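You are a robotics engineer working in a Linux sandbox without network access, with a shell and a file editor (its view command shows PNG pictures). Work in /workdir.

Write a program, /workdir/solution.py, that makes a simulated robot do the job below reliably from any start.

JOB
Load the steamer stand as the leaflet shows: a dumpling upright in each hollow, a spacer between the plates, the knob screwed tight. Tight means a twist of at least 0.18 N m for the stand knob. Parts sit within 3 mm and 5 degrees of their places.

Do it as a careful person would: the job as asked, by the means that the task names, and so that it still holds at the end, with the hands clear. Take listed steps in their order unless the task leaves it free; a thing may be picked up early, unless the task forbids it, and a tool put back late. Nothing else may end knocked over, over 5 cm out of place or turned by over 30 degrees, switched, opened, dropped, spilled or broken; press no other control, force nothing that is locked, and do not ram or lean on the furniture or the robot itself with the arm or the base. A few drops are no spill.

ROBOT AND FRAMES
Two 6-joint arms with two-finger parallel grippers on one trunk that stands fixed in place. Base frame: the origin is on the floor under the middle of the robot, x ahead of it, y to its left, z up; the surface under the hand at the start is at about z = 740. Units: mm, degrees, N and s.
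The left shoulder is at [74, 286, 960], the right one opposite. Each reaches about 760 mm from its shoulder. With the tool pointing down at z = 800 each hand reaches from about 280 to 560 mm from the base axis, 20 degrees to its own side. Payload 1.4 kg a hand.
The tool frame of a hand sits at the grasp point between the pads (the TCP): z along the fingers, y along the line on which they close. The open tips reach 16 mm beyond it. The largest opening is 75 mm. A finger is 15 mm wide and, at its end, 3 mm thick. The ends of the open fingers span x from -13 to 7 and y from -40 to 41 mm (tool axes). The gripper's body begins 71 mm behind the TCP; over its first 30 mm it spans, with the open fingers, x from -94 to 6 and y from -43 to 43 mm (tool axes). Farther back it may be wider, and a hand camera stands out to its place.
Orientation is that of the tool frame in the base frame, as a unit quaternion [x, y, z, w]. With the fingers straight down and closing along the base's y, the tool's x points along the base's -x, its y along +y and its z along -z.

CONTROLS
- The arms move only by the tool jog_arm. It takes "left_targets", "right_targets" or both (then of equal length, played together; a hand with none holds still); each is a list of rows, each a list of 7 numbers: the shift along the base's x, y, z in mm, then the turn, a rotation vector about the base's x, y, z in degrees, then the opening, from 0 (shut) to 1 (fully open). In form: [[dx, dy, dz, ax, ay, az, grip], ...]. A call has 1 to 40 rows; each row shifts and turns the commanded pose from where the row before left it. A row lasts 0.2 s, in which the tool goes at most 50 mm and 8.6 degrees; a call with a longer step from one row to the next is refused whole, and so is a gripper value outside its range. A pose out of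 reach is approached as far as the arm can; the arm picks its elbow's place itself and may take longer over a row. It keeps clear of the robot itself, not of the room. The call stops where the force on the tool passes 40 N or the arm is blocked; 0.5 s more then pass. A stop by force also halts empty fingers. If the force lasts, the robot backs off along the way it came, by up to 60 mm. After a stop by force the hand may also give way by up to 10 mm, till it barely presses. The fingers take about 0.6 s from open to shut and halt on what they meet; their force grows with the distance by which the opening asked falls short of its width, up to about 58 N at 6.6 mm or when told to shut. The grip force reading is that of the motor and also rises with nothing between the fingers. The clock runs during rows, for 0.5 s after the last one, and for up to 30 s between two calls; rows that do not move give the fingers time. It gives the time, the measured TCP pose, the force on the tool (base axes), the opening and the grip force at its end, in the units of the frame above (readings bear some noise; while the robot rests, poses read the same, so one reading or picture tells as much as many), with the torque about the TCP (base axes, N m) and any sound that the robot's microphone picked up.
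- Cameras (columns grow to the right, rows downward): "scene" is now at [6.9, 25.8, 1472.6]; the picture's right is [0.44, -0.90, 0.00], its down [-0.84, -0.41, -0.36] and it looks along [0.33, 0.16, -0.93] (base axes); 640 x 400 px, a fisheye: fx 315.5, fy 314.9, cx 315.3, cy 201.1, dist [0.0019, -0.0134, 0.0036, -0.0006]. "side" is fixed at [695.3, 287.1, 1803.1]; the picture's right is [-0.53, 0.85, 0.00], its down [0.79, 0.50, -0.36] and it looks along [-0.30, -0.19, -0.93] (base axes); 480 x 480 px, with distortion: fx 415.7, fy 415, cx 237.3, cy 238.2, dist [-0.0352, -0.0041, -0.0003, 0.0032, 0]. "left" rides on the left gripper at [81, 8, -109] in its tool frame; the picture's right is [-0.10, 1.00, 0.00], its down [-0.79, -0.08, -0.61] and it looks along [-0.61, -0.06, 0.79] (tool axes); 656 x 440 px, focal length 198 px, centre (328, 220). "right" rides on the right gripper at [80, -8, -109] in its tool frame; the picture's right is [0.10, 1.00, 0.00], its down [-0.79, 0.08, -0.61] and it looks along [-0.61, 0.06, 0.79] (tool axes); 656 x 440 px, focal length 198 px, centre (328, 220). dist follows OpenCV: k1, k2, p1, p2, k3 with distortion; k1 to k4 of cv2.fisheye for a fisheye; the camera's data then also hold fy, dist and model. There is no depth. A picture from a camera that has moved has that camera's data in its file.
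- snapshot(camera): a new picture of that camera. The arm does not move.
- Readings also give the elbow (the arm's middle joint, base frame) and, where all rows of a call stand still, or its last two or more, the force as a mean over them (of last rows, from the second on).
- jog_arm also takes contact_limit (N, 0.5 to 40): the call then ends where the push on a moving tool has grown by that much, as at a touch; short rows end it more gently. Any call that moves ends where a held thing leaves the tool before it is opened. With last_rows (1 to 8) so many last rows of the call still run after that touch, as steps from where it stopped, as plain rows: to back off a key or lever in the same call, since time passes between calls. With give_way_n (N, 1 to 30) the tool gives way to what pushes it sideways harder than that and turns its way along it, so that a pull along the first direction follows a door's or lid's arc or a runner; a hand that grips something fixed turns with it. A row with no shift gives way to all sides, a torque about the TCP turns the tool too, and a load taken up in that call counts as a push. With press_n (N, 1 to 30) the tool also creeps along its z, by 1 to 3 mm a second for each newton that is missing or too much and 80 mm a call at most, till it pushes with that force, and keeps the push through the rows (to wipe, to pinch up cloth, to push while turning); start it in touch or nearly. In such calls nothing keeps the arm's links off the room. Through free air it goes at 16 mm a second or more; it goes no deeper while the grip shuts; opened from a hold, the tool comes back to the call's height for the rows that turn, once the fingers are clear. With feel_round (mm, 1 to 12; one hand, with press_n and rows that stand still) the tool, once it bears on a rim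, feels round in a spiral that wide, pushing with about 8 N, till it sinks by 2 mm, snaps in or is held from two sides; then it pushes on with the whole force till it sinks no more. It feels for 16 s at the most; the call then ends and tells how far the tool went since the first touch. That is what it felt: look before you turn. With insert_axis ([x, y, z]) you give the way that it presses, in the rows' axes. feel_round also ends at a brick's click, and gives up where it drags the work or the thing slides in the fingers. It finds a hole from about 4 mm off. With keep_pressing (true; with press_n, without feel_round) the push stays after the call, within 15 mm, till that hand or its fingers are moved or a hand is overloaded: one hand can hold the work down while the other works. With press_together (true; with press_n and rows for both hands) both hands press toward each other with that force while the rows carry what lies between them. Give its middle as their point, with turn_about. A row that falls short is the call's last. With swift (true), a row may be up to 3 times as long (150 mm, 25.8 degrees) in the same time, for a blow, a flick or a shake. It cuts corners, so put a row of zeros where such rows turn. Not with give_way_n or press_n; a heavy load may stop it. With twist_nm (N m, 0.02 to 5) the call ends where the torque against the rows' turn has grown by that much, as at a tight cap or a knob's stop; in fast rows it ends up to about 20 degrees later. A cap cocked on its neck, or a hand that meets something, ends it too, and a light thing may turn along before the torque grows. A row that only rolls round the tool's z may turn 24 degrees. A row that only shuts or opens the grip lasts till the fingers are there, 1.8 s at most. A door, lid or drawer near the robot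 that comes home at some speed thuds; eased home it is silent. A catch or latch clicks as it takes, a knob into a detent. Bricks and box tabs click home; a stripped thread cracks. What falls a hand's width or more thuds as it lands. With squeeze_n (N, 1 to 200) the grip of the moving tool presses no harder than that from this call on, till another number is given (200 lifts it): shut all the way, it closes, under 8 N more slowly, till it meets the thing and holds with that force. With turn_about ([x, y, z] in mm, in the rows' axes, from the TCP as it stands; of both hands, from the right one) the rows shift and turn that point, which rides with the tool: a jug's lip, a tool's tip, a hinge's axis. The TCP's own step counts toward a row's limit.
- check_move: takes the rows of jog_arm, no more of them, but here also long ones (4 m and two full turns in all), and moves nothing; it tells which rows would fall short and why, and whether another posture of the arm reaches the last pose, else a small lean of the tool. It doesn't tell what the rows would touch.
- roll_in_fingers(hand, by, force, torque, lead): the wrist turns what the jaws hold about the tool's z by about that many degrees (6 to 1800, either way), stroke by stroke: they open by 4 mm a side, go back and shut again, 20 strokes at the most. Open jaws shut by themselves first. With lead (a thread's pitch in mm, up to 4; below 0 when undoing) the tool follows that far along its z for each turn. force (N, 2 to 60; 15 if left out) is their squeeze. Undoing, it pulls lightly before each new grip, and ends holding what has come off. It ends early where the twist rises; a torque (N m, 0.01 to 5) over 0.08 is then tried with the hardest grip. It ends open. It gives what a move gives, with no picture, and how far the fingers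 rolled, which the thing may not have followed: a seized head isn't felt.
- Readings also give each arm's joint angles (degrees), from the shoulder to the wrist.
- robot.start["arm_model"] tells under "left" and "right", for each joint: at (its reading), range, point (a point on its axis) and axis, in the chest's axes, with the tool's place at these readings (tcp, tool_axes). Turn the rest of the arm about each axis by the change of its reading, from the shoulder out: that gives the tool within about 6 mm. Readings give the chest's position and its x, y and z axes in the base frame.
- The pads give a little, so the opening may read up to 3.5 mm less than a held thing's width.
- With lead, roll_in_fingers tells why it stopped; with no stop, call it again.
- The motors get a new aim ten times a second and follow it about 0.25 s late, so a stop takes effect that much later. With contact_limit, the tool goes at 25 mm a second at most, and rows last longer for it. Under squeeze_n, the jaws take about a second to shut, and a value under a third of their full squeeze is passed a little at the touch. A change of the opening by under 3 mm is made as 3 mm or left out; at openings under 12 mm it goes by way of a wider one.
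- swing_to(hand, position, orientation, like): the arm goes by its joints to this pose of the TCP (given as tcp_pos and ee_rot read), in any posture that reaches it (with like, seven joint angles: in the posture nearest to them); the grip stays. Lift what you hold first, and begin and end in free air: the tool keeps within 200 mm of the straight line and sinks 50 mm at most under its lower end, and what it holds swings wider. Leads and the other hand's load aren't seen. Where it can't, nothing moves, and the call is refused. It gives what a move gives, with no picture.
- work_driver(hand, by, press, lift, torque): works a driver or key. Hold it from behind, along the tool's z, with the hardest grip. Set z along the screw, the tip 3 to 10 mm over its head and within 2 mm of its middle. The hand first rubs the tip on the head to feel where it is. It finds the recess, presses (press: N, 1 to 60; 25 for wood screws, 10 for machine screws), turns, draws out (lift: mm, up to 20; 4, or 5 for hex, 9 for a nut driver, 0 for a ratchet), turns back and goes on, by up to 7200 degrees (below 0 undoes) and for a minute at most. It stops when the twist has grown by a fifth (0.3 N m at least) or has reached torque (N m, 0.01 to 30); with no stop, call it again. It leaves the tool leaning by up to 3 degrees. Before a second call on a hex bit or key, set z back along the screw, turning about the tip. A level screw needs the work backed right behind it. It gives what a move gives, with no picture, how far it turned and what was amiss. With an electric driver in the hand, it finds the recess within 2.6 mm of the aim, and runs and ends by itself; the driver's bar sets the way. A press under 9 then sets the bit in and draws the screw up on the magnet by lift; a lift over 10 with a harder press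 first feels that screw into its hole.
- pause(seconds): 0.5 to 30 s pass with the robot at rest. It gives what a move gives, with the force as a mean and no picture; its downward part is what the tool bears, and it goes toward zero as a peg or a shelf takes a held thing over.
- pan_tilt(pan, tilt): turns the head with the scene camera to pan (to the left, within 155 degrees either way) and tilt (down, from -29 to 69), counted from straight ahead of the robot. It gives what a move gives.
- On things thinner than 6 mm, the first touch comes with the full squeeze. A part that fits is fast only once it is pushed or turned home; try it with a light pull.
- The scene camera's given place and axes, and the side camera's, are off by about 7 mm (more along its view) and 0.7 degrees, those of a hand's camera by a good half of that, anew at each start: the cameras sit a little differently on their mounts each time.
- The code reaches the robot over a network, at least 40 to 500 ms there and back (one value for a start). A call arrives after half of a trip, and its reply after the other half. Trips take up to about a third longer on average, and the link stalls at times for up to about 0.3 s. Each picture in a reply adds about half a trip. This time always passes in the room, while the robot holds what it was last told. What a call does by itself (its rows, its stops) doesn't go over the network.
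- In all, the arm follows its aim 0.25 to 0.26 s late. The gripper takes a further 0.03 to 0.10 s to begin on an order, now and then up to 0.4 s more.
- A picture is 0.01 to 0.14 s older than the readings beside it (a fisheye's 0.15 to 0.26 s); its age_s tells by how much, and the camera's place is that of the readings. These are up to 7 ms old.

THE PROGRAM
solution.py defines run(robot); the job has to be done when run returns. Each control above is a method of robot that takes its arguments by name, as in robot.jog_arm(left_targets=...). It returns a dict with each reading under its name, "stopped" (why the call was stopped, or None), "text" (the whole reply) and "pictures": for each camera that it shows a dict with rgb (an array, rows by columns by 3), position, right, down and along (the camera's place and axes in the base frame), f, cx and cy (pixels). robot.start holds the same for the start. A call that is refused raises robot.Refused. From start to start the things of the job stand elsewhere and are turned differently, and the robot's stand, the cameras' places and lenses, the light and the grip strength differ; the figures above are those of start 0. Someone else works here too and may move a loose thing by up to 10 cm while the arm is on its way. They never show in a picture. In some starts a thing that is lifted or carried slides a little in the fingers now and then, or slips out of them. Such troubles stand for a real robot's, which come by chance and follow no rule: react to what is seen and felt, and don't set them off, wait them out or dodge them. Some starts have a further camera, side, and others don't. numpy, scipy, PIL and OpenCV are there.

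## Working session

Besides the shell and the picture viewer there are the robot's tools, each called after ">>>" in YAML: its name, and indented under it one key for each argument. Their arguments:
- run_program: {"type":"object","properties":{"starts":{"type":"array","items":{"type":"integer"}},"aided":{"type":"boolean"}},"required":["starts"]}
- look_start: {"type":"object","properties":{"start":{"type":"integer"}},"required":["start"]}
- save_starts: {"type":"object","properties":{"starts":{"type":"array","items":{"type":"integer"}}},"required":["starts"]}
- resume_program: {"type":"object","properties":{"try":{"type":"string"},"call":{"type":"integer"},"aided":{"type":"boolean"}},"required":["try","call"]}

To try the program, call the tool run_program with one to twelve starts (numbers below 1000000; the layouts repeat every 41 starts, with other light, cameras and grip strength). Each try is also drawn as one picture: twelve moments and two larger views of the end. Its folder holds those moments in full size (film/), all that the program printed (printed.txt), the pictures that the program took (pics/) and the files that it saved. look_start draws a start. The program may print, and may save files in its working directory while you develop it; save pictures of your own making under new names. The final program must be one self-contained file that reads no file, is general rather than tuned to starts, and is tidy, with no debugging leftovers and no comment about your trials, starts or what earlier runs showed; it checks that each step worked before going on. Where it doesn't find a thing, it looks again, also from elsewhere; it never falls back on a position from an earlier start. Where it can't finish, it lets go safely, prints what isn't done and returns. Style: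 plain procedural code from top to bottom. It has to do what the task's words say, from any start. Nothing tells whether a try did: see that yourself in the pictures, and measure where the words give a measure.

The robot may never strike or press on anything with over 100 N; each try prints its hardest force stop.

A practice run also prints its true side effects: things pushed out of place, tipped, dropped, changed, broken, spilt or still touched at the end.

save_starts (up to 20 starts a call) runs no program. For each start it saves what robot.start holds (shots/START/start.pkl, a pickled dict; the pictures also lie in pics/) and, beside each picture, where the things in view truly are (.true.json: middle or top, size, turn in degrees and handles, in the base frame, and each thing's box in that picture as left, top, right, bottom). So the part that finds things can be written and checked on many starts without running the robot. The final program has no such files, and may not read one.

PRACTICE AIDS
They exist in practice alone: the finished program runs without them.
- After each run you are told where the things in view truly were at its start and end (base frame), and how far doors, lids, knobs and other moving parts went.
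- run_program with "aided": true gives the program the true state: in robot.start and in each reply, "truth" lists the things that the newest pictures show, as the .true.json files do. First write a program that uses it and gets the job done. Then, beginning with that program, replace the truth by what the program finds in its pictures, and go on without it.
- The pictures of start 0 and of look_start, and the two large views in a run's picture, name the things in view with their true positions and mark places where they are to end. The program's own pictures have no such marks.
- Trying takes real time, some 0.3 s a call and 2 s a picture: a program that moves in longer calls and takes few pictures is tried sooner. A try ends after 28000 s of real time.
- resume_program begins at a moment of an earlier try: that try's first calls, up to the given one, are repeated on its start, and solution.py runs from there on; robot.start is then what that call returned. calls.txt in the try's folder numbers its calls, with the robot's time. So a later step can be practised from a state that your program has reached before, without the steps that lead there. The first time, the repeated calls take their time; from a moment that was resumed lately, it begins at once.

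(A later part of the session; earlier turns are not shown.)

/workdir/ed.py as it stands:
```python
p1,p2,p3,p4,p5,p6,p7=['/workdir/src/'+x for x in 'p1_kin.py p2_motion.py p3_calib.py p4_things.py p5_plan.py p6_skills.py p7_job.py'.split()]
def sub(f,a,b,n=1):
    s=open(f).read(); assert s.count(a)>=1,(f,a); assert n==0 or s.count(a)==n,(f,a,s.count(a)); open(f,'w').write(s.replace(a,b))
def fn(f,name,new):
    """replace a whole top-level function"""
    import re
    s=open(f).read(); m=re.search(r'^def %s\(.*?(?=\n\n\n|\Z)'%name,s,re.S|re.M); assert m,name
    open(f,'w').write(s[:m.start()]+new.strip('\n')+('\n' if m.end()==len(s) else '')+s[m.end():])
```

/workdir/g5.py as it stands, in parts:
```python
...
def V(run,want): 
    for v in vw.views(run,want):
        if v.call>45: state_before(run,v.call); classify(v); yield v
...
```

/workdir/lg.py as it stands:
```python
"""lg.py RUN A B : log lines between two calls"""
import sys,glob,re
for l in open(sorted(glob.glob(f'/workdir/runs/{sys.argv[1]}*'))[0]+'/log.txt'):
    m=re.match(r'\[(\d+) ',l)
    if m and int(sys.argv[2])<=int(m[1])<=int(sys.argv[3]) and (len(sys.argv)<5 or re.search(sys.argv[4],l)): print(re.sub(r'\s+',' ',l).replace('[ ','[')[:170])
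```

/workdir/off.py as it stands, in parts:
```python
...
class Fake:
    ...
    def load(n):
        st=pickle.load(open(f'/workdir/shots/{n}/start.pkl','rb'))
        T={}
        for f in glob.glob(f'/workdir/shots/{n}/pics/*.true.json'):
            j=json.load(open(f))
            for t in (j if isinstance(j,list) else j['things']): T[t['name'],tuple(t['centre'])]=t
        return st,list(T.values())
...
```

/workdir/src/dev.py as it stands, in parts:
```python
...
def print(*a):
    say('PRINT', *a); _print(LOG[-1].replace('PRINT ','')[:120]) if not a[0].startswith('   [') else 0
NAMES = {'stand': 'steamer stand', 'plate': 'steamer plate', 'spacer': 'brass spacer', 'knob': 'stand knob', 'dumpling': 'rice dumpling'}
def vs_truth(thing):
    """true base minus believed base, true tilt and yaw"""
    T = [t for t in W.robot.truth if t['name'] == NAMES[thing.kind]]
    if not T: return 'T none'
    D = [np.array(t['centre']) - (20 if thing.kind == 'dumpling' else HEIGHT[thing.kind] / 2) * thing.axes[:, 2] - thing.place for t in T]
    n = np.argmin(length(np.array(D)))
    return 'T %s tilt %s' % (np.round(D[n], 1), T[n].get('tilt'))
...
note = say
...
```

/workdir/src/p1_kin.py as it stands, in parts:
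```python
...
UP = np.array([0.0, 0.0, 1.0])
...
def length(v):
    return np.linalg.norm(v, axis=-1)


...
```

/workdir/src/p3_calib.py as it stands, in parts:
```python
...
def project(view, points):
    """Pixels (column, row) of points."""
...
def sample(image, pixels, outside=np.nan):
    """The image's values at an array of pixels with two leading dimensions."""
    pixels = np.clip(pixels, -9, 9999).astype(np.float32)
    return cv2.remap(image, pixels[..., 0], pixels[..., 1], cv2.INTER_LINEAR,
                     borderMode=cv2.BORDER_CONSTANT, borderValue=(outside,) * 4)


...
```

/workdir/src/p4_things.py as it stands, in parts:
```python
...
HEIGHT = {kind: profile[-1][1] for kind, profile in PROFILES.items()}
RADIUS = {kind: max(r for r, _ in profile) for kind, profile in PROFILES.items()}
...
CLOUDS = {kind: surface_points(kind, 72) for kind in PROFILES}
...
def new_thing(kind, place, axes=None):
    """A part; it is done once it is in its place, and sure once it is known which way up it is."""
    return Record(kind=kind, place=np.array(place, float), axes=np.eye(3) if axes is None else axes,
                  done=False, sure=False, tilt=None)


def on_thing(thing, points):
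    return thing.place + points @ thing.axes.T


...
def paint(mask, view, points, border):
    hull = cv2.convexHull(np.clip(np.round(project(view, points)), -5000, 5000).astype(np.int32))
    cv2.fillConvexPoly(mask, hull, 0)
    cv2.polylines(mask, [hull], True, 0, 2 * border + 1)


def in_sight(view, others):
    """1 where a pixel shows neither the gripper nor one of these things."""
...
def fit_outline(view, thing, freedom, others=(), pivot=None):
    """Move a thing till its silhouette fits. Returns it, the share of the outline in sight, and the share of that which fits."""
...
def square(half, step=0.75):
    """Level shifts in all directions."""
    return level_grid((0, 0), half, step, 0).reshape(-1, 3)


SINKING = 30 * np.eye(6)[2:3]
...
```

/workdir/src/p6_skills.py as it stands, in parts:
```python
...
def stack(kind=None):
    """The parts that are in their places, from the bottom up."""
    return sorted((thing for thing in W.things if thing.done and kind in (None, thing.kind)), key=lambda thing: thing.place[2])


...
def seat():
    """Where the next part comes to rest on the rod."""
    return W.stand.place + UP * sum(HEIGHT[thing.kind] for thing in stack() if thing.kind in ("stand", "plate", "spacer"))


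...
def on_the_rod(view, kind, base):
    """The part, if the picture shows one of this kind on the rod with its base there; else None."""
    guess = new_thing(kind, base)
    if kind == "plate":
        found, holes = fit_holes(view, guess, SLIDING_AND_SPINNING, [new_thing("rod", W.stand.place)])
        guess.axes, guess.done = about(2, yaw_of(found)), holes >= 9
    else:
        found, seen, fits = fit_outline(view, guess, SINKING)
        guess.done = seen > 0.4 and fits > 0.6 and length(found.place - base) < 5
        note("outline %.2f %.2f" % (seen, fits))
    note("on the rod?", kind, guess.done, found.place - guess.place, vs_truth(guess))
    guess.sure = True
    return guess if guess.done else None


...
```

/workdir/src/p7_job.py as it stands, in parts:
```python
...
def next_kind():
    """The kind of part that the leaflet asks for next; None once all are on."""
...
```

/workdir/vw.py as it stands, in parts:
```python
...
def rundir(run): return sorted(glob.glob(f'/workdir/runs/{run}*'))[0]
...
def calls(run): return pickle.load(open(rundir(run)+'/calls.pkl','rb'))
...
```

View /workdir/v/a.png

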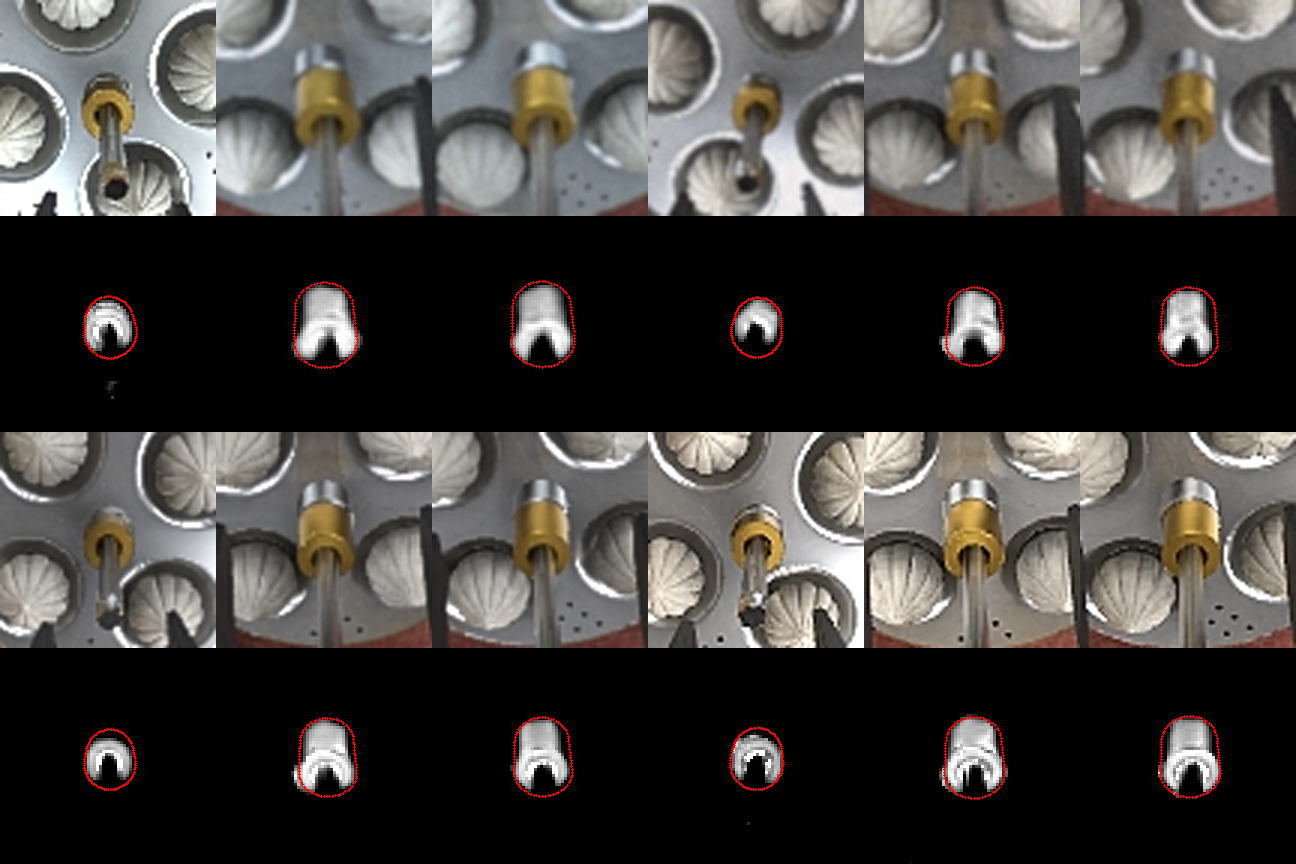

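```bash
cd /workdir; cat > t2.py <<'E'
from g5 import *
def coverage(view,thing):
    outside=np.ones(view.rgb.shape[:2],np.float32); paint(outside,view,on_thing(thing,CLOUDS[thing.kind]),0)
    inside=(outside==0); seen=inside&(in_sight(view,[])>0)
    return seen.sum()/max(inside.sum(),1), view.grades[thing.kind][seen].mean() if seen.any() else 0
R={}
for run in sys.argv[1:]:
    for v in V(run,lambda t:t in('leave_rod','views_of','screw_tight','nest')):
        if not stack('plate') or length((v.tool[0]-seat())[:2])>100: continue
        C=pickle.load(open(vw.rundir(run)+'/calls.pkl','rb')) if R.get('run')!=run else C; R['run']=run
        if next_kind()=='plate' and v.tag=='leave_rod': continue
        k='knob' if len(stack('plate'))==3 else 'spacer'
        if v.tag=='nest' and v.width<38: continue
        base=stack('plate')[-1].place+28*UP
        T=[np.array(t['centre']) for t in C[v.call][2].get('truth') or [] if t['name']==NAMES[k]]
        on=any(length(t-base-HEIGHT[k]/2*UP)<9 for t in T)
        s,c=coverage(v,new_thing(k,base))
        if s>.5: R.setdefault((k,on,v.tag),[]).append((round(float(c),2),run[4:],v.call))
R.pop('run')
for k,v in sorted(R.items()): v.sort(); print(k,len(v),v[:2],v[len(v)//2][0],v[-2:])
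E
python3 t2.py 040_start{41,55,58,59,60,63} 036_start{2,22,19} > o1.txt 2>&1 & python3 t2.py 033_start{11,16,46,5,57} > o2.txt 2>&1; wait; tail -12 o1.txt o2.txt
```

```text
tail: option used in invalid context -- 1
```

```bash
cd /workdir; cat o1.txt o2.txt | cut -c1-200
```

```text
('knob', False, 'nest') 4 [(0.09, 'start19', 1353), (0.14, 'start22', 626)] 0.18 [(0.18, 'start22', 647), (0.27, 'start19', 1379)]
('knob', False, 'screw_tight') 20 [(0.9, 'start22', 1232), (0.9, 'start22', 1264)] 0.93 [(0.95, 'start22', 1129), (0.95, 'start22', 1157)]
('knob', False, 'views_of') 27 [(0.18, 'start19', 1420), (0.36, 'start19', 1588)] 0.51 [(0.64, 'start19', 1523), (0.64, 'start19', 1701)]
('spacer', False, 'leave_rod') 2 [(0.0, 'start58', 643), (0.27, 'start2', 505)] 0.27 [(0.0, 'start58', 643), (0.27, 'start2', 505)]
('spacer', False, 'nest') 70 [(0.0, 'start19', 220), (0.0, 'start19', 392)] 0.0 [(0.0, 'start63', 529), (0.01, 'start58', 598)]
('spacer', False, 'views_of') 52 [(0.0, 'start19', 224), (0.0, 'start19', 283)] 0.0 [(0.0, 'start58', 427), (0.0, 'start58', 432)]
('spacer', True, 'leave_rod') 19 [(0.0, 'start55', 446), (0.0, 'start59', 420)] 0.4 [(0.61, 'start19', 913), (0.64, 'start22', 402)]
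('spacer', True, 'views_of') 268 [(0.0, 'start58', 387), (0.09, 'start41', 427)] 0.55 [(0.65, 'start63', 1114), (0.75, 'start60', 367)]
Traceback (most recent call last):
  File "/workdir/t2.py", line 19, in <module>
    R.pop('run')
    ~~~~~^^^^^^^
KeyError: 'run'
```

```bash
cd /workdir; ls runs | sed 's/_start/ /' | awk '{a[$1]=a[$1]" "$2} END{for(k in a) print k,a[k]}' | sort | tail -12; cat > t2.py <<'E'
from g5 import *
def stands_out(view,thing):
    radius=view.focal[0]*RADIUS[thing.kind]/length(thing.place-view.place)
    beyond=np.ones((2,)+view.rgb.shape[:2],np.float32)
    for mask,border in zip(beyond,(0,int(radius))): paint(mask,view,on_thing(thing,CLOUDS[thing.kind]),border)
    clear=in_sight(view,[])
    inside,band=(np.sum(view.grades[thing.kind]*area*clear)/np.sum(area*(0.2+0.8*clear)+1e-9) for area in (1-beyond[0],beyond[0]-beyond[1]))
    return inside-band
R={}
for run in sys.argv[1:]:
    C=pickle.load(open(vw.rundir(run)+'/calls.pkl','rb')); last=None
    for v in V(run,lambda t:t in('leave_rod','views_of','screw_tight','nest')):
        if not stack('plate') or length((v.tool[0]-seat())[:2])>100: continue
        if next_kind()=='plate': continue
        k='knob' if len(stack('plate'))==3 else 'spacer'
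        if v.tag=='nest' and v.width<38: continue
        base=stack('plate')[-1].place+28*UP
        T=[np.array(t['centre']) for t in C[v.call][2].get('truth') or [] if t['name']==NAMES[k]]
        on=any(length(t-base-HEIGHT[k]/2*UP)<9 for t in T) or v.tag=='screw_tight'
        R.setdefault((k,on,v.tag),[]).append((round(float(stands_out(v,new_thing(k,base))),2),run[9:],v.call))
for k,v in sorted(R.items()): v.sort(); print(k,len(v),v[:5] if k[1] else '',v[len(v)//2][0],'' if k[1] else v[-4:])
E
python3 t2.py 040_start{41,42,43,9,55,58,59,60} 036_start2 > o1.txt 2>&1 & python3 t2.py 040_start{61,62,63,64} 036_start{22,19,18} > o2.txt 2>&1; wait; cat o1.txt o2.txt | cut -c1-200
```

```text
029  10 11 12 13 15 16 3 4 5 6 7 8
030  10 16 7
031  10 11 12 16 4 5
032  10 11 12 16 4 5 51 57
033  11 12 16 46 5 53 57
034  0 13 18 3 6 9
035  0 18 2 20 22 9
036  1 14 18 19 2 21 22 9
037  18
038  14
039  14
040  41 42 43 55 58 59 60 61 62 63 64 9
('spacer', False, 'leave_rod') 2  0.18 [(0.0, '58', 643), (0.18, '2', 505)]
('spacer', False, 'nest') 59  0.0 [(0.0, '9', 160), (0.0, '9', 185), (0.0, '9', 208), (0.0, '9', 229)]
('spacer', False, 'views_of') 25  0.0 [(0.0, '58', 401), (-0.0, '58', 423), (0.0, '58', 427), (0.0, '58', 432)]
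('spacer', True, 'leave_rod') 15 [(0.0, '55', 446), (0.0, '59', 420), (0.0, '60', 508), (0.26, '42', 259), (0.31, '59', 241)] 0.34 
('spacer', True, 'views_of') 307 [(0.09, '41', 427), (0.09, '41', 558), (0.09, '41', 794), (0.09, '41', 901), (0.09, '41', 997)] 0.52 
('knob', False, 'nest') 12  -0.02 [(-0.0, '22', 775), (0.04, '22', 626), (0.06, '18', 954), (0.06, '19', 1379)]
('knob', False, 'views_of') 27  0.08 [(0.17, '19', 1645), (0.17, '19', 1701), (0.17, '19', 1757), (0.18, '19', 1819)]
('knob', True, 'screw_tight') 30 [(0.51, '22', 1264), (0.52, '22', 1216), (0.52, '22', 1280), (0.53, '22', 1232), (0.53, '22', 1248)] 0.62 
('spacer', False, 'nest') 50  0.0 [(0.0, '64', 134), (0.0, '64', 154), (0.0, '64', 174), (0.0, '64', 197)]
('spacer', False, 'views_of') 40  0.0 [(0.35, '64', 595), (0.37, '64', 583), (0.38, '64', 579), (0.41, '64', 591)]
('spacer', True, 'leave_rod') 14 [(0.0, '62', 369), (0.0, '63', 395), (0.3, '64', 226), (0.33, '61', 206), (0.37, '62', 221)] 0.44 
('spacer', True, 'views_of') 157 [(0.05, '61', 350), (0.09, '61', 363), (0.2, '61', 233), (0.22, '61', 1077), (0.23, '61', 553)] 0.53 
```

```bash
cd /workdir; python3 - <<'E'
s=open('t2.py').read(); i=s.index('def stands_out'); j=s.index('R={}')
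s=s[:i]+'''def stands_out(view,thing):
    shifts=square(24,1.5)
    core=on_thing(thing,(CLOUDS[thing.kind][::6]-HEIGHT[thing.kind]/2*UP)*0.75+HEIGHT[thing.kind]/2*UP)
    cover=sample(np.float32(view.grades[thing.kind]*in_sight(view,[])),project(view,core+shifts[:,None]),0).mean(1)
    return round(float(cover[length(shifts)<4].max()/(cover.max()+.05)),2),round(float(cover[length(shifts)<4].max()),2)
'''+s[j:].replace("round(float(stands_out(v,new_thing(k,base))),2),","*stands_out(v,new_thing(k,base)),").replace("'spacer'\n","'spacer'\n        if v.tag=='leave_rod' and sum(abs(t['centre'][2]-stack('plate')[-1].place[2]-66)<5 for t in C[v.call][2].get('truth') or [] if 'plate' in t['name']): continue\n")
open('t2.py','w').write(s)
E
python3 t2.py 040_start{41,42,43,9,55,58,59,60} 036_start2 > o1.txt 2>&1 & python3 t2.py 040_start{61,62,63,64} 036_start{22,19,18} > o2.txt 2>&1; wait; cat o1.txt o2.txt | cut -c1-220 | grep -v nest
```

```text
('spacer', False, 'leave_rod') 2  0.48 [(0.0, 0.0, '58', 643), (0.48, 0.17, '2', 505)]
('spacer', False, 'views_of') 25  0.0 [(0.0, 0.0, '58', 401), (0.0, 0.0, '58', 423), (0.0, 0.0, '58', 427), (0.0, 0.0, '58', 432)]
('spacer', True, 'leave_rod') 12 [(0.9, 0.46, '42', 259), (0.91, 0.5, '55', 260), (0.91, 0.53, '59', 241), (0.91, 0.53, '9', 255), (0.91, 0.55, '43', 259)] 0.92 
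('spacer', True, 'views_of') 307 [(0.65, 0.13, '41', 558), (0.67, 0.14, '41', 427), (0.67, 0.18, '43', 1148), (0.68, 0.19, '43', 900), (0.69, 0.14, '41', 1118)] 0.94 
('knob', False, 'views_of') 27  0.82 [(0.85, 0.81, '19', 1523), (0.87, 0.78, '19', 1645), (0.87, 0.78, '19', 1819), (0.87, 0.79, '19', 1962)]
('knob', True, 'screw_tight') 30 [(0.95, 1.0, '18', 1153), (0.95, 1.0, '18', 1168), (0.95, 1.0, '18', 1183), (0.95, 1.0, '18', 1198), (0.95, 1.0, '18', 1213)] 0.95 
('spacer', False, 'views_of') 40  0.0 [(0.86, 0.61, '64', 595), (0.88, 0.66, '64', 579), (0.88, 0.69, '64', 591), (0.89, 0.47, '64', 600)]
('spacer', True, 'leave_rod') 12 [(0.91, 0.53, '64', 226), (0.92, 0.56, '61', 206), (0.92, 0.59, '62', 221), (0.92, 0.61, '63', 208), (0.93, 0.62, '19', 913)] 0.93 
('spacer', True, 'views_of') 157 [(0.55, 0.09, '61', 350), (0.66, 0.15, '61', 363), (0.84, 0.32, '61', 1424), (0.85, 0.3, '61', 233), (0.87, 0.34, '61', 725)] 0.94 
```

```bash
cd /workdir; cat > e1.py <<'E'
from ed import *
sub(p6,'''        found, seen, fits = fit_outline(view, guess, SINKING)
        guess.done = seen > 0.4 and fits > 0.6 and length(found.place - base) < 5
        note("outline %.2f %.2f" % (seen, fits))
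    note("on the rod?", kind, guess.done, found.place - guess.place, vs_truth(guess))
''','''        core = base + 0.75 * CLOUDS[kind][::6] + HEIGHT[kind] / 8 * UP
        cover = sample(np.float32(view.grades[kind] * in_sight(view, [])), project(view, core + square(3, 1.5)[:, None]), 0).mean(1).max()
        guess.done = cover > {"spacer": 0.33, "knob": 0.92}[kind]
        note("cover %.2f" % cover)
    note("on the rod?", kind, guess.done, vs_truth(guess))
''')
E
python3 e1.py; python3 lg.py 040_start41 60 92 | cut -c1-160; python3 lg.py 040_start59 196 215 | cut -c1-160;  python3 lg.py 040_start55 148 166 | cut -c1-160
```

```text
[63 133s] spot stand True (array([309.01, 32.27, 740. ]), array([-0.99, 0.27, 0. ]), 0) 0.55 0.95 0.00 doubt 0.44 T [1. -3.3 73. ] tilt 0 
[63 133s] == stack 0 
[63 133s] == stack 1 
[63 133s] == stack 1 
[63 133s] FETCH plate [345.03 217.51 740. ] left tilt -20 pick 17 cost 11.7 
[67 141s] spot plate True (array([345.8 , 217.71, 740. ]), array([0.76, 0.2 , 0. ]), 0) 0.81 1.00 23.00 doubt 0.16 T [0.2 -2.7 0. ] tilt 0 
[69 145s] down [-0.34 -0.38 -1.96] [-0.9 0.8 0. ] 
[73 149s] grip [0.6 -0.34 3.54] 21.8 32.1 
[73 149s] holes 18 
[73 149s] in hand plate True [-0.37 -0.24] [0.05 0.02 -4.18] 21.8 32.1 T [0.3 -3. -0. ] tilt 0 
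[75 152s] holes 18 
[75 152s] in hand plate True [-0.07 0. ] [-0.04 0.06 -0.01] 21.8 32.8 T [-0.4 -2.3 0.2] tilt 1 
[77 157s] holes 18 
[77 157s] in hand plate True [-0.06 -0.02] [0.05 -0.01 -0.04] 21.8 33.1 T [0. -2.8 1.6] tilt 0 
[77 157s] stand [0. 0. 0.] 0.80 0.00 doubt 2.28 T [93. -2.3 73. ] tilt 0 
[79 159s] holes 18 
[79 159s] in hand plate True [0.02 0.01] [0.05 -0.01 -0.01] 21.8 33.0 T [0.3 -2.5 1. ] tilt 0 
[79 159s] stand [0. 0. 0.] 0.59 0.00 doubt 1.48 T [93. -2.3 73. ] tilt 0 
[81 161s] holes 18 
[81 161s] in hand plate True [0. -0.] [-0.03 0.02 0.01] 21.8 32.8 T [0.2 -2.5 0.2] tilt 15 
[81 161s] stand [0. 0. 0.] 0.51 0.00 doubt 1.20 T [93. -2.3 73. ] tilt 0 
[83 165s] holes 16 
[83 165s] in hand plate True [-4.06 0.03] [-1.44 0.85 -0.69] 21.7 32.4 T [-0.1 -3.1 -3.2] tilt 13 
[83 165s] stand [0. 0. 0.] 0.50 0.00 doubt 0.67 T [93. -2.3 73. ] tilt 0 
[83 165s] PRINT Trying again: the stand is not where it was. 
[83 165s] == stack 1 
[85 167s] found the stand [91.54 0.83 0. ] left 
[87 172s] holes 18 
[87 172s] in hand plate True [0.02 0.12] [-0.07 -0.01 -0.01] 21.7 32.2 T [0. -2.4 -0.2] tilt 1 
[89 176s] touch [0.03 0.33 -0.03 -0.01 -0.16 0.08] [0.9 1. 0.5] 
[197 370s] spot spacer True (array([510.85, 176.98, 740. ]), array([-0.4, 1.2, 0. ]), 0) 1.00 0.91 0.00 doubt 0.18 T [2.1 -4. 0. ] tilt 0 
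[199 374s] down [-0.13 -0.48 -0.29] [-2.3 0.8 1.6] 
[203 378s] grip [-2.16 0.12 0.94] 21.0 19.8 
[203 378s] outline 0.38 0.93 
[203 378s] in hand spacer True [-0.31 -1.02] [0. 0. 0.] 21.0 19.8 T [3. -4. 0.] tilt 0 
[205 381s] outline 0.38 0.80 
[205 381s] in hand spacer True [-0.75 -1.04] [0. 0. 0.] 21.0 19.9 T [2. -2.7 0.5] tilt 0 
[205 381s] PRINT Trying again: the spacer cannot be put in its place as it is held. 
[205 381s] == stack 6 
[206 383s] PRINT Trying again: the spacer cannot be put in its place as it is held. 
[206 383s] == stack 6 
[209 390s] outline 0.39 0.87 
[209 390s] in hand spacer True [-1.17 -0.24] [0. 0. 0.] 21.0 19.5 T [1.5 -1.5 0.3] tilt 1 
[211 394s] touch [-1.2 0.64 -0.07 0.04 0.32 0.3 ] [-1.7 0.4 1.5] 
[215 399s] identify spacer ['0.03 0 0'] 0.03 
[215 399s] spot spacer True (array([412.98, 287.91, 740. ]), array([-1.02, -0.09, 0. ]), 0) 1.00 0.95 0.00 doubt 0.10 T [1. -1.9 0. ] tilt 0 
[215 399s] FETCH spacer [412.98 287.91 740. ] left tilt -13 pick 0 cost 17.0 
[148 277s] down [0.14 -0.12 -0.45] [-1.2 0.9 0.5] 
[152 280s] stack [-0.12 -0.12 -0.82] 0.0 15 doubt 0.84 T [0.4 1. 0.8] tilt 0 
[152 280s] spot dumpling True (array([444.23, 187.46, 765. ]), array([0.71, 0.66, 0. ]), 0) 1.00 0.40 0.71 doubt 0.84 T [1.8 0.5 0. ] tilt 0 
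[152 280s] NESTED [0.71 0.66 0. ] T [1.8 0.5 0. ] tilt 0 
[152 280s] == stack 3 
[152 280s] FETCH dumpling [481.54 -39.59 744. ] left tilt -12 pick 70 cost 12.2 
[155 288s] HELD BACK [-0.04 -1.13 -1.78 1.02 -0.06 -0.02] [1. -0. 1. -1. -1. 1.] 
[156 288s] spot dumpling True (array([481.06, -39.54, 744. ]), array([-0.48, 0.05, 0. ]), 0) 1.00 1.00 0.72 doubt 0.58 T [0.9 -1.5 0. ] tilt 0 
[157 291s] HELD BACK [0.22 1.19 -2.84 1.58 0.49 0.63] [0. 1. -1. 1. 0. 0.] 
[158 294s] down [1.89 0.24 2.41] [2.6 -2. -0.6] 
[158 294s] PRINT Trying again: the left arm cannot reach [484. -39. 785.]. 
[158 294s] == stack 3 
[159 296s] FETCH dumpling [481.06 -39.54 744. ] left tilt -12 pick 70 cost 12.3 
[163 300s] spot dumpling True (array([478.91, -38.82, 744. ]), array([-2.15, 0.73, 0. ]), 0) 1.00 1.00 0.72 doubt 0.45 T [1.1 -1.2 0. ] tilt 0 
[165 304s] HELD BACK [0.09 0.6 -1.49 0.94 0.65 0.57] [0. 1. -1. 1. 0. 0.] 
[165 304s] down [0.32 -1.4 0.64] [-3.3 0.9 -0.4] 
```

```bash
cd /workdir; python3 lg.py 040_start55 440 800 'FETCH|NESTED|Trying|UPRIGHT|grip|in hand' | cut -c1-125 | head -60; grep -c "HELD BACK" runs/040*/log.txt | tr '\n' ' '
```

```text
[440 851s] in hand plate True [-0.02 0. ] [0.09 0.01 0. ] 23.0 32.3 T [0.3 1. 1.6] tilt 0 
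[446 862s] FETCH dumpling [542.69 -114.3 744. ] left tilt 45 pick -20 cost 14.3 
[456 876s] grip [-0.87 -0.49 0.39] 31.7 2.1 
[456 876s] in hand dumpling False [-0.08 1.1 ] [0. 0. 0.] 31.7 2.1 T [5.8 -2. -0. ] tilt 1 
[458 879s] in hand dumpling True [0.54 1.03] [0. 0. 0.] 31.6 2.4 T [5.7 -1.7 -0.4] tilt 1 
[460 885s] in hand dumpling True [0.07 0.29] [0. 0. 0.] 31.7 2.4 T [1.6 -4.6 0.7] tilt 1 
[466 893s] NESTED [1.29 -1.59 0. ] T [0.9 1.3 0. ] tilt 0 
[466 893s] FETCH dumpling [400.02 -167.47 744. ] left tilt 35 pick -30 cost 11.7 
[476 908s] grip [1.15 1.68 0.05] 31.0 4.2 
[476 908s] in hand dumpling True [3.9 0.02] [0. 0. 0.] 31.0 4.2 T [-0.3 0. -0. ] tilt 0 
[478 910s] in hand dumpling True [-0.48 -0.11] [0. 0. 0.] 31.0 4.3 T [-3.5 1.6 0.9] tilt 0 
[480 918s] in hand dumpling True [0.11 0.1 ] [0. 0. 0.] 31.0 4.0 T [-2.3 2.6 0.6] tilt 0 
[486 925s] NESTED [-3.9 0.42 0. ] T [2.3 0.3 0. ] tilt 0 
[486 925s] PRINT Trying again: the dumpling does not sit right in its hollow. 
[487 927s] UPRIGHT dumpling [374.73 212.74 817. ] 0 0 -> [446. -64. 744.] left pick -20 -0.0 35 35 left 0 -40.0 cost 6.6 8.3 
[497 938s] grip [6.11 0.09 6.65] 31.0 4.0 
[497 938s] in hand dumpling True [1.91 0.08] [0. 0. 0.] 31.0 4.0 T [2.9 1. -1. ] tilt 1 
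[499 940s] in hand dumpling True [-0.08 0.07] [0. 0. 0.] 31.0 3.3 T [0.4 1.1 -0.1] tilt 1 
[501 948s] in hand dumpling True [-0.5 0.29] [0. 0. 0.] 31.0 4.2 T [0.9 -0.7 -1. ] tilt 1 
[507 956s] FETCH dumpling [444.94 -65.34 744. ] left tilt 24 pick -40 cost 10.9 
[517 968s] grip [1.34 0.5 0.58] 31.1 4.3 
[517 968s] in hand dumpling True [0.15 0.55] [0. 0. 0.] 31.1 4.3 T [0.1 -0.5 -0. ] tilt 0 
[519 970s] in hand dumpling True [-0.23 -0.1 ] [0. 0. 0.] 31.0 3.8 T [-0.1 0.1 0. ] tilt 0 
[521 979s] in hand dumpling True [-0.35 -0.15] [0. 0. 0.] 31.0 3.7 T [1.5 0.4 1. ] tilt 0 
[527 986s] NESTED [-0.38 -0.89 0. ] T [1.8 -0.1 0. ] tilt 0 
[527 986s] FETCH dumpling [467.91 -174.64 744. ] right tilt 24 pick 20 cost 10.7 
[538 1008s] grip [1.68 1.41 0.04] 31.4 0.0 
[538 1008s] PRINT Trying again: the dumpling has left the fingers. 
[546 1019s] FETCH dumpling [465.62 -175.65 744. ] right tilt 24 pick 20 cost 10.7 
[557 1034s] grip [1.57 -0.53 1.14] 24.2 6.4 
[557 1034s] in hand dumpling True [3.41 0.61] [0. 0. 0.] 24.2 6.4 T [3.3 0.3 -0. ] tilt 0 
[559 1036s] in hand dumpling True [0.16 -0.3 ] [0. 0. 0.] 24.2 6.5 T [0.2 -1. 0.1] tilt 0 
[561 1041s] in hand dumpling True [0.39 -0.27] [0. 0. 0.] 24.2 5.3 T [1.3 1. -0.1] tilt 0 
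[567 1049s] NESTED [-3.97 -3.69 0. ] T [3.3 4.1 0. ] tilt 0 
[567 1049s] PRINT Trying again: the dumpling does not sit right in its hollow. 
[568 1050s] UPRIGHT dumpling [348.66 143.94 817. ] 0 0 -> [446. -64. 744.] right pick 60 0.0 35 35 left 0 30.0 cost 6.6 7.9 
[582 1085s] UPRIGHT dumpling [351.45 146.65 817. ] 0 0 -> [446. -64. 744.] right pick 60 0.0 35 35 left 0 30.0 cost 6.6 7.9 
[597 1132s] UPRIGHT dumpling [351.78 147.38 817. ] 0 0 -> [446. -64. 744.] right pick 60 0.0 35 35 left 0 30.0 cost 6.6 7.9 
[612 1179s] UPRIGHT dumpling [351.87 147.31 817. ] 0 0 -> [446. -64. 744.] right pick 60 0.0 35 35 left 0 30.0 cost 6.6 7.9 
[627 1225s] UPRIGHT dumpling [351.82 147.26 817. ] 0 0 -> [446. -64. 744.] right pick 60 0.0 35 35 left 0 30.0 cost 6.6 7.9 
[642 1272s] UPRIGHT dumpling [352.59 146.18 817. ] 0 0 -> [446. -64. 744.] right pick 60 0.0 35 35 left 0 30.0 cost 6.6 7.9 
[653 1297s] grip [5.75 -0.31 6.09] 24.5 5.2 
[653 1297s] in hand dumpling True [2.62 0.44] [0. 0. 0.] 24.5 5.2 T [4.3 7.8 0. ] tilt 1 
[655 1299s] in hand dumpling True [0.69 -0.3 ] [0. 0. 0.] 24.5 5.5 T [4.2 4.9 -1.3] tilt 1 
[657 1304s] in hand dumpling True [1.22 -0.67] [0. 0. 0.] 24.5 5.2 T [5.6 1.9 -0.9] tilt 0 
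[669 1321s] FETCH dumpling [448.28 -63.37 744. ] right tilt 24 pick 30 cost 10.6 
[679 1334s] grip [1.45 0.2 0.25] 27.2 1.7 
[679 1334s] in hand dumpling True [-0.24 -0.37] [0. 0. 0.] 27.2 1.7 T [-0.8 -0.6 -0. ] tilt 1 
[681 1336s] in hand dumpling True [0.19 -0.01] [0. 0. 0.] 27.2 1.8 T [-1.1 -0.5 0.2] tilt 1 
[683 1340s] in hand dumpling True [0.31 0.36] [0. 0. 0.] 27.2 1.8 T [-1. 0. 0.8] tilt 1 
[691 1353s] NESTED [-5.96 -3.34 0. ] T [3.5 3.2 0. ] tilt 0 
[691 1353s] PRINT Trying again: the dumpling does not sit right in its hollow. 
[692 1355s] UPRIGHT dumpling [346.48 143.82 817. ] 0 0 -> [446. -64. 744.] left pick -30 -0.0 35 35 left 0 -40.0 cost 6.6 7.9
[705 1383s] grip [5.71 -2.79 4.9 ] 30.7 2.0 
[705 1383s] in hand dumpling True [-0.96 0.04] [0. 0. 0.] 30.7 2.0 T [-0.7 1.4 0. ] tilt 0 
[707 1386s] in hand dumpling True [-0.05 0. ] [0. 0. 0.] 30.7 2.2 T [0.4 0.9 -0.4] tilt 0 
[709 1390s] in hand dumpling True [0.09 0.71] [0. 0. 0.] 30.7 2.6 T [-0.2 0.8 -0.3] tilt 0 
[717 1401s] FETCH dumpling [449.35 -62.55 744. ] right tilt 24 pick 30 cost 10.6 
[730 1429s] grip [-0.51 -0.18 0.87] 25.2 3.9 
[730 1429s] in hand dumpling True [4.12 0.28] [0. 0. 0.] 25.2 3.9 T [4.2 1.8 0. ] tilt 0 
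runs/040_start41/log.txt:33 runs/040_start42/log.txt:36 runs/040_start43/log.txt:39 runs/040_start55/log.txt:87 runs/040_start58/log.txt:89 runs/040_start59/log.txt:20 runs/040_start60/log.txt:21 runs/040_start61/log.txt:33 runs/040_start62/log.txt:20 runs/040_start63/log.txt:21 runs/040_start64/log.txt:33 runs/040_start9/log.txt:9 
```

```bash
cd /workdir && ls && wc -l src/*.py && mkdir -p bak/s041 && cp src/*.py bak/s041/
```

```text
aik.py
ba0.py
bak
build.sh
cl.py
devlib.py
dn.py
e1.py
ed.py
ex1.py
ex10.py
ex11.py
ex2.py
ex3.py
ex4.py
ex5.py
ex6.py
ex7.py
ex8.py
ex9.py
fd.pkl
fd1.py
fd2.py
fit0.py
fit1.py
fr0.py
fr1.py
fr2.py
g1.py
g2.py
g3.py
g4.py
g5.py
gr.py
gz.py
hol.pkl
hv.py
kin.py
lg.py
lst.py
m1.py
m2.py
m3.py
m4.py
m5.py
m6.py
nz.py
nz2.py
o0.txt
o1.txt
o2.txt
off.py
pics
pl.pkl
pl0.py
pl1.py
pl2.py
pl3.py
pl4.py
pl5.py
ps.pkl
q1.py
q2.py
q3.py
q4.py
q5.py
rp.py
runs
shots
show.py
sight9.pkl
sl.py
slam0.py
solution.py
src
start0
states.txt
t1.py
t2.py
t3.py
t4.py
th.py
tr.py
u1.py
u2.py
u3.py
v
vw.py
    95 src/dev.py
   228 src/p1_kin.py
   208 src/p2_motion.py
   305 src/p3_calib.py
   465 src/p4_things.py
   241 src/p5_plan.py
   458 src/p6_skills.py
   563 src/p7_job.py
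  2563 total
```

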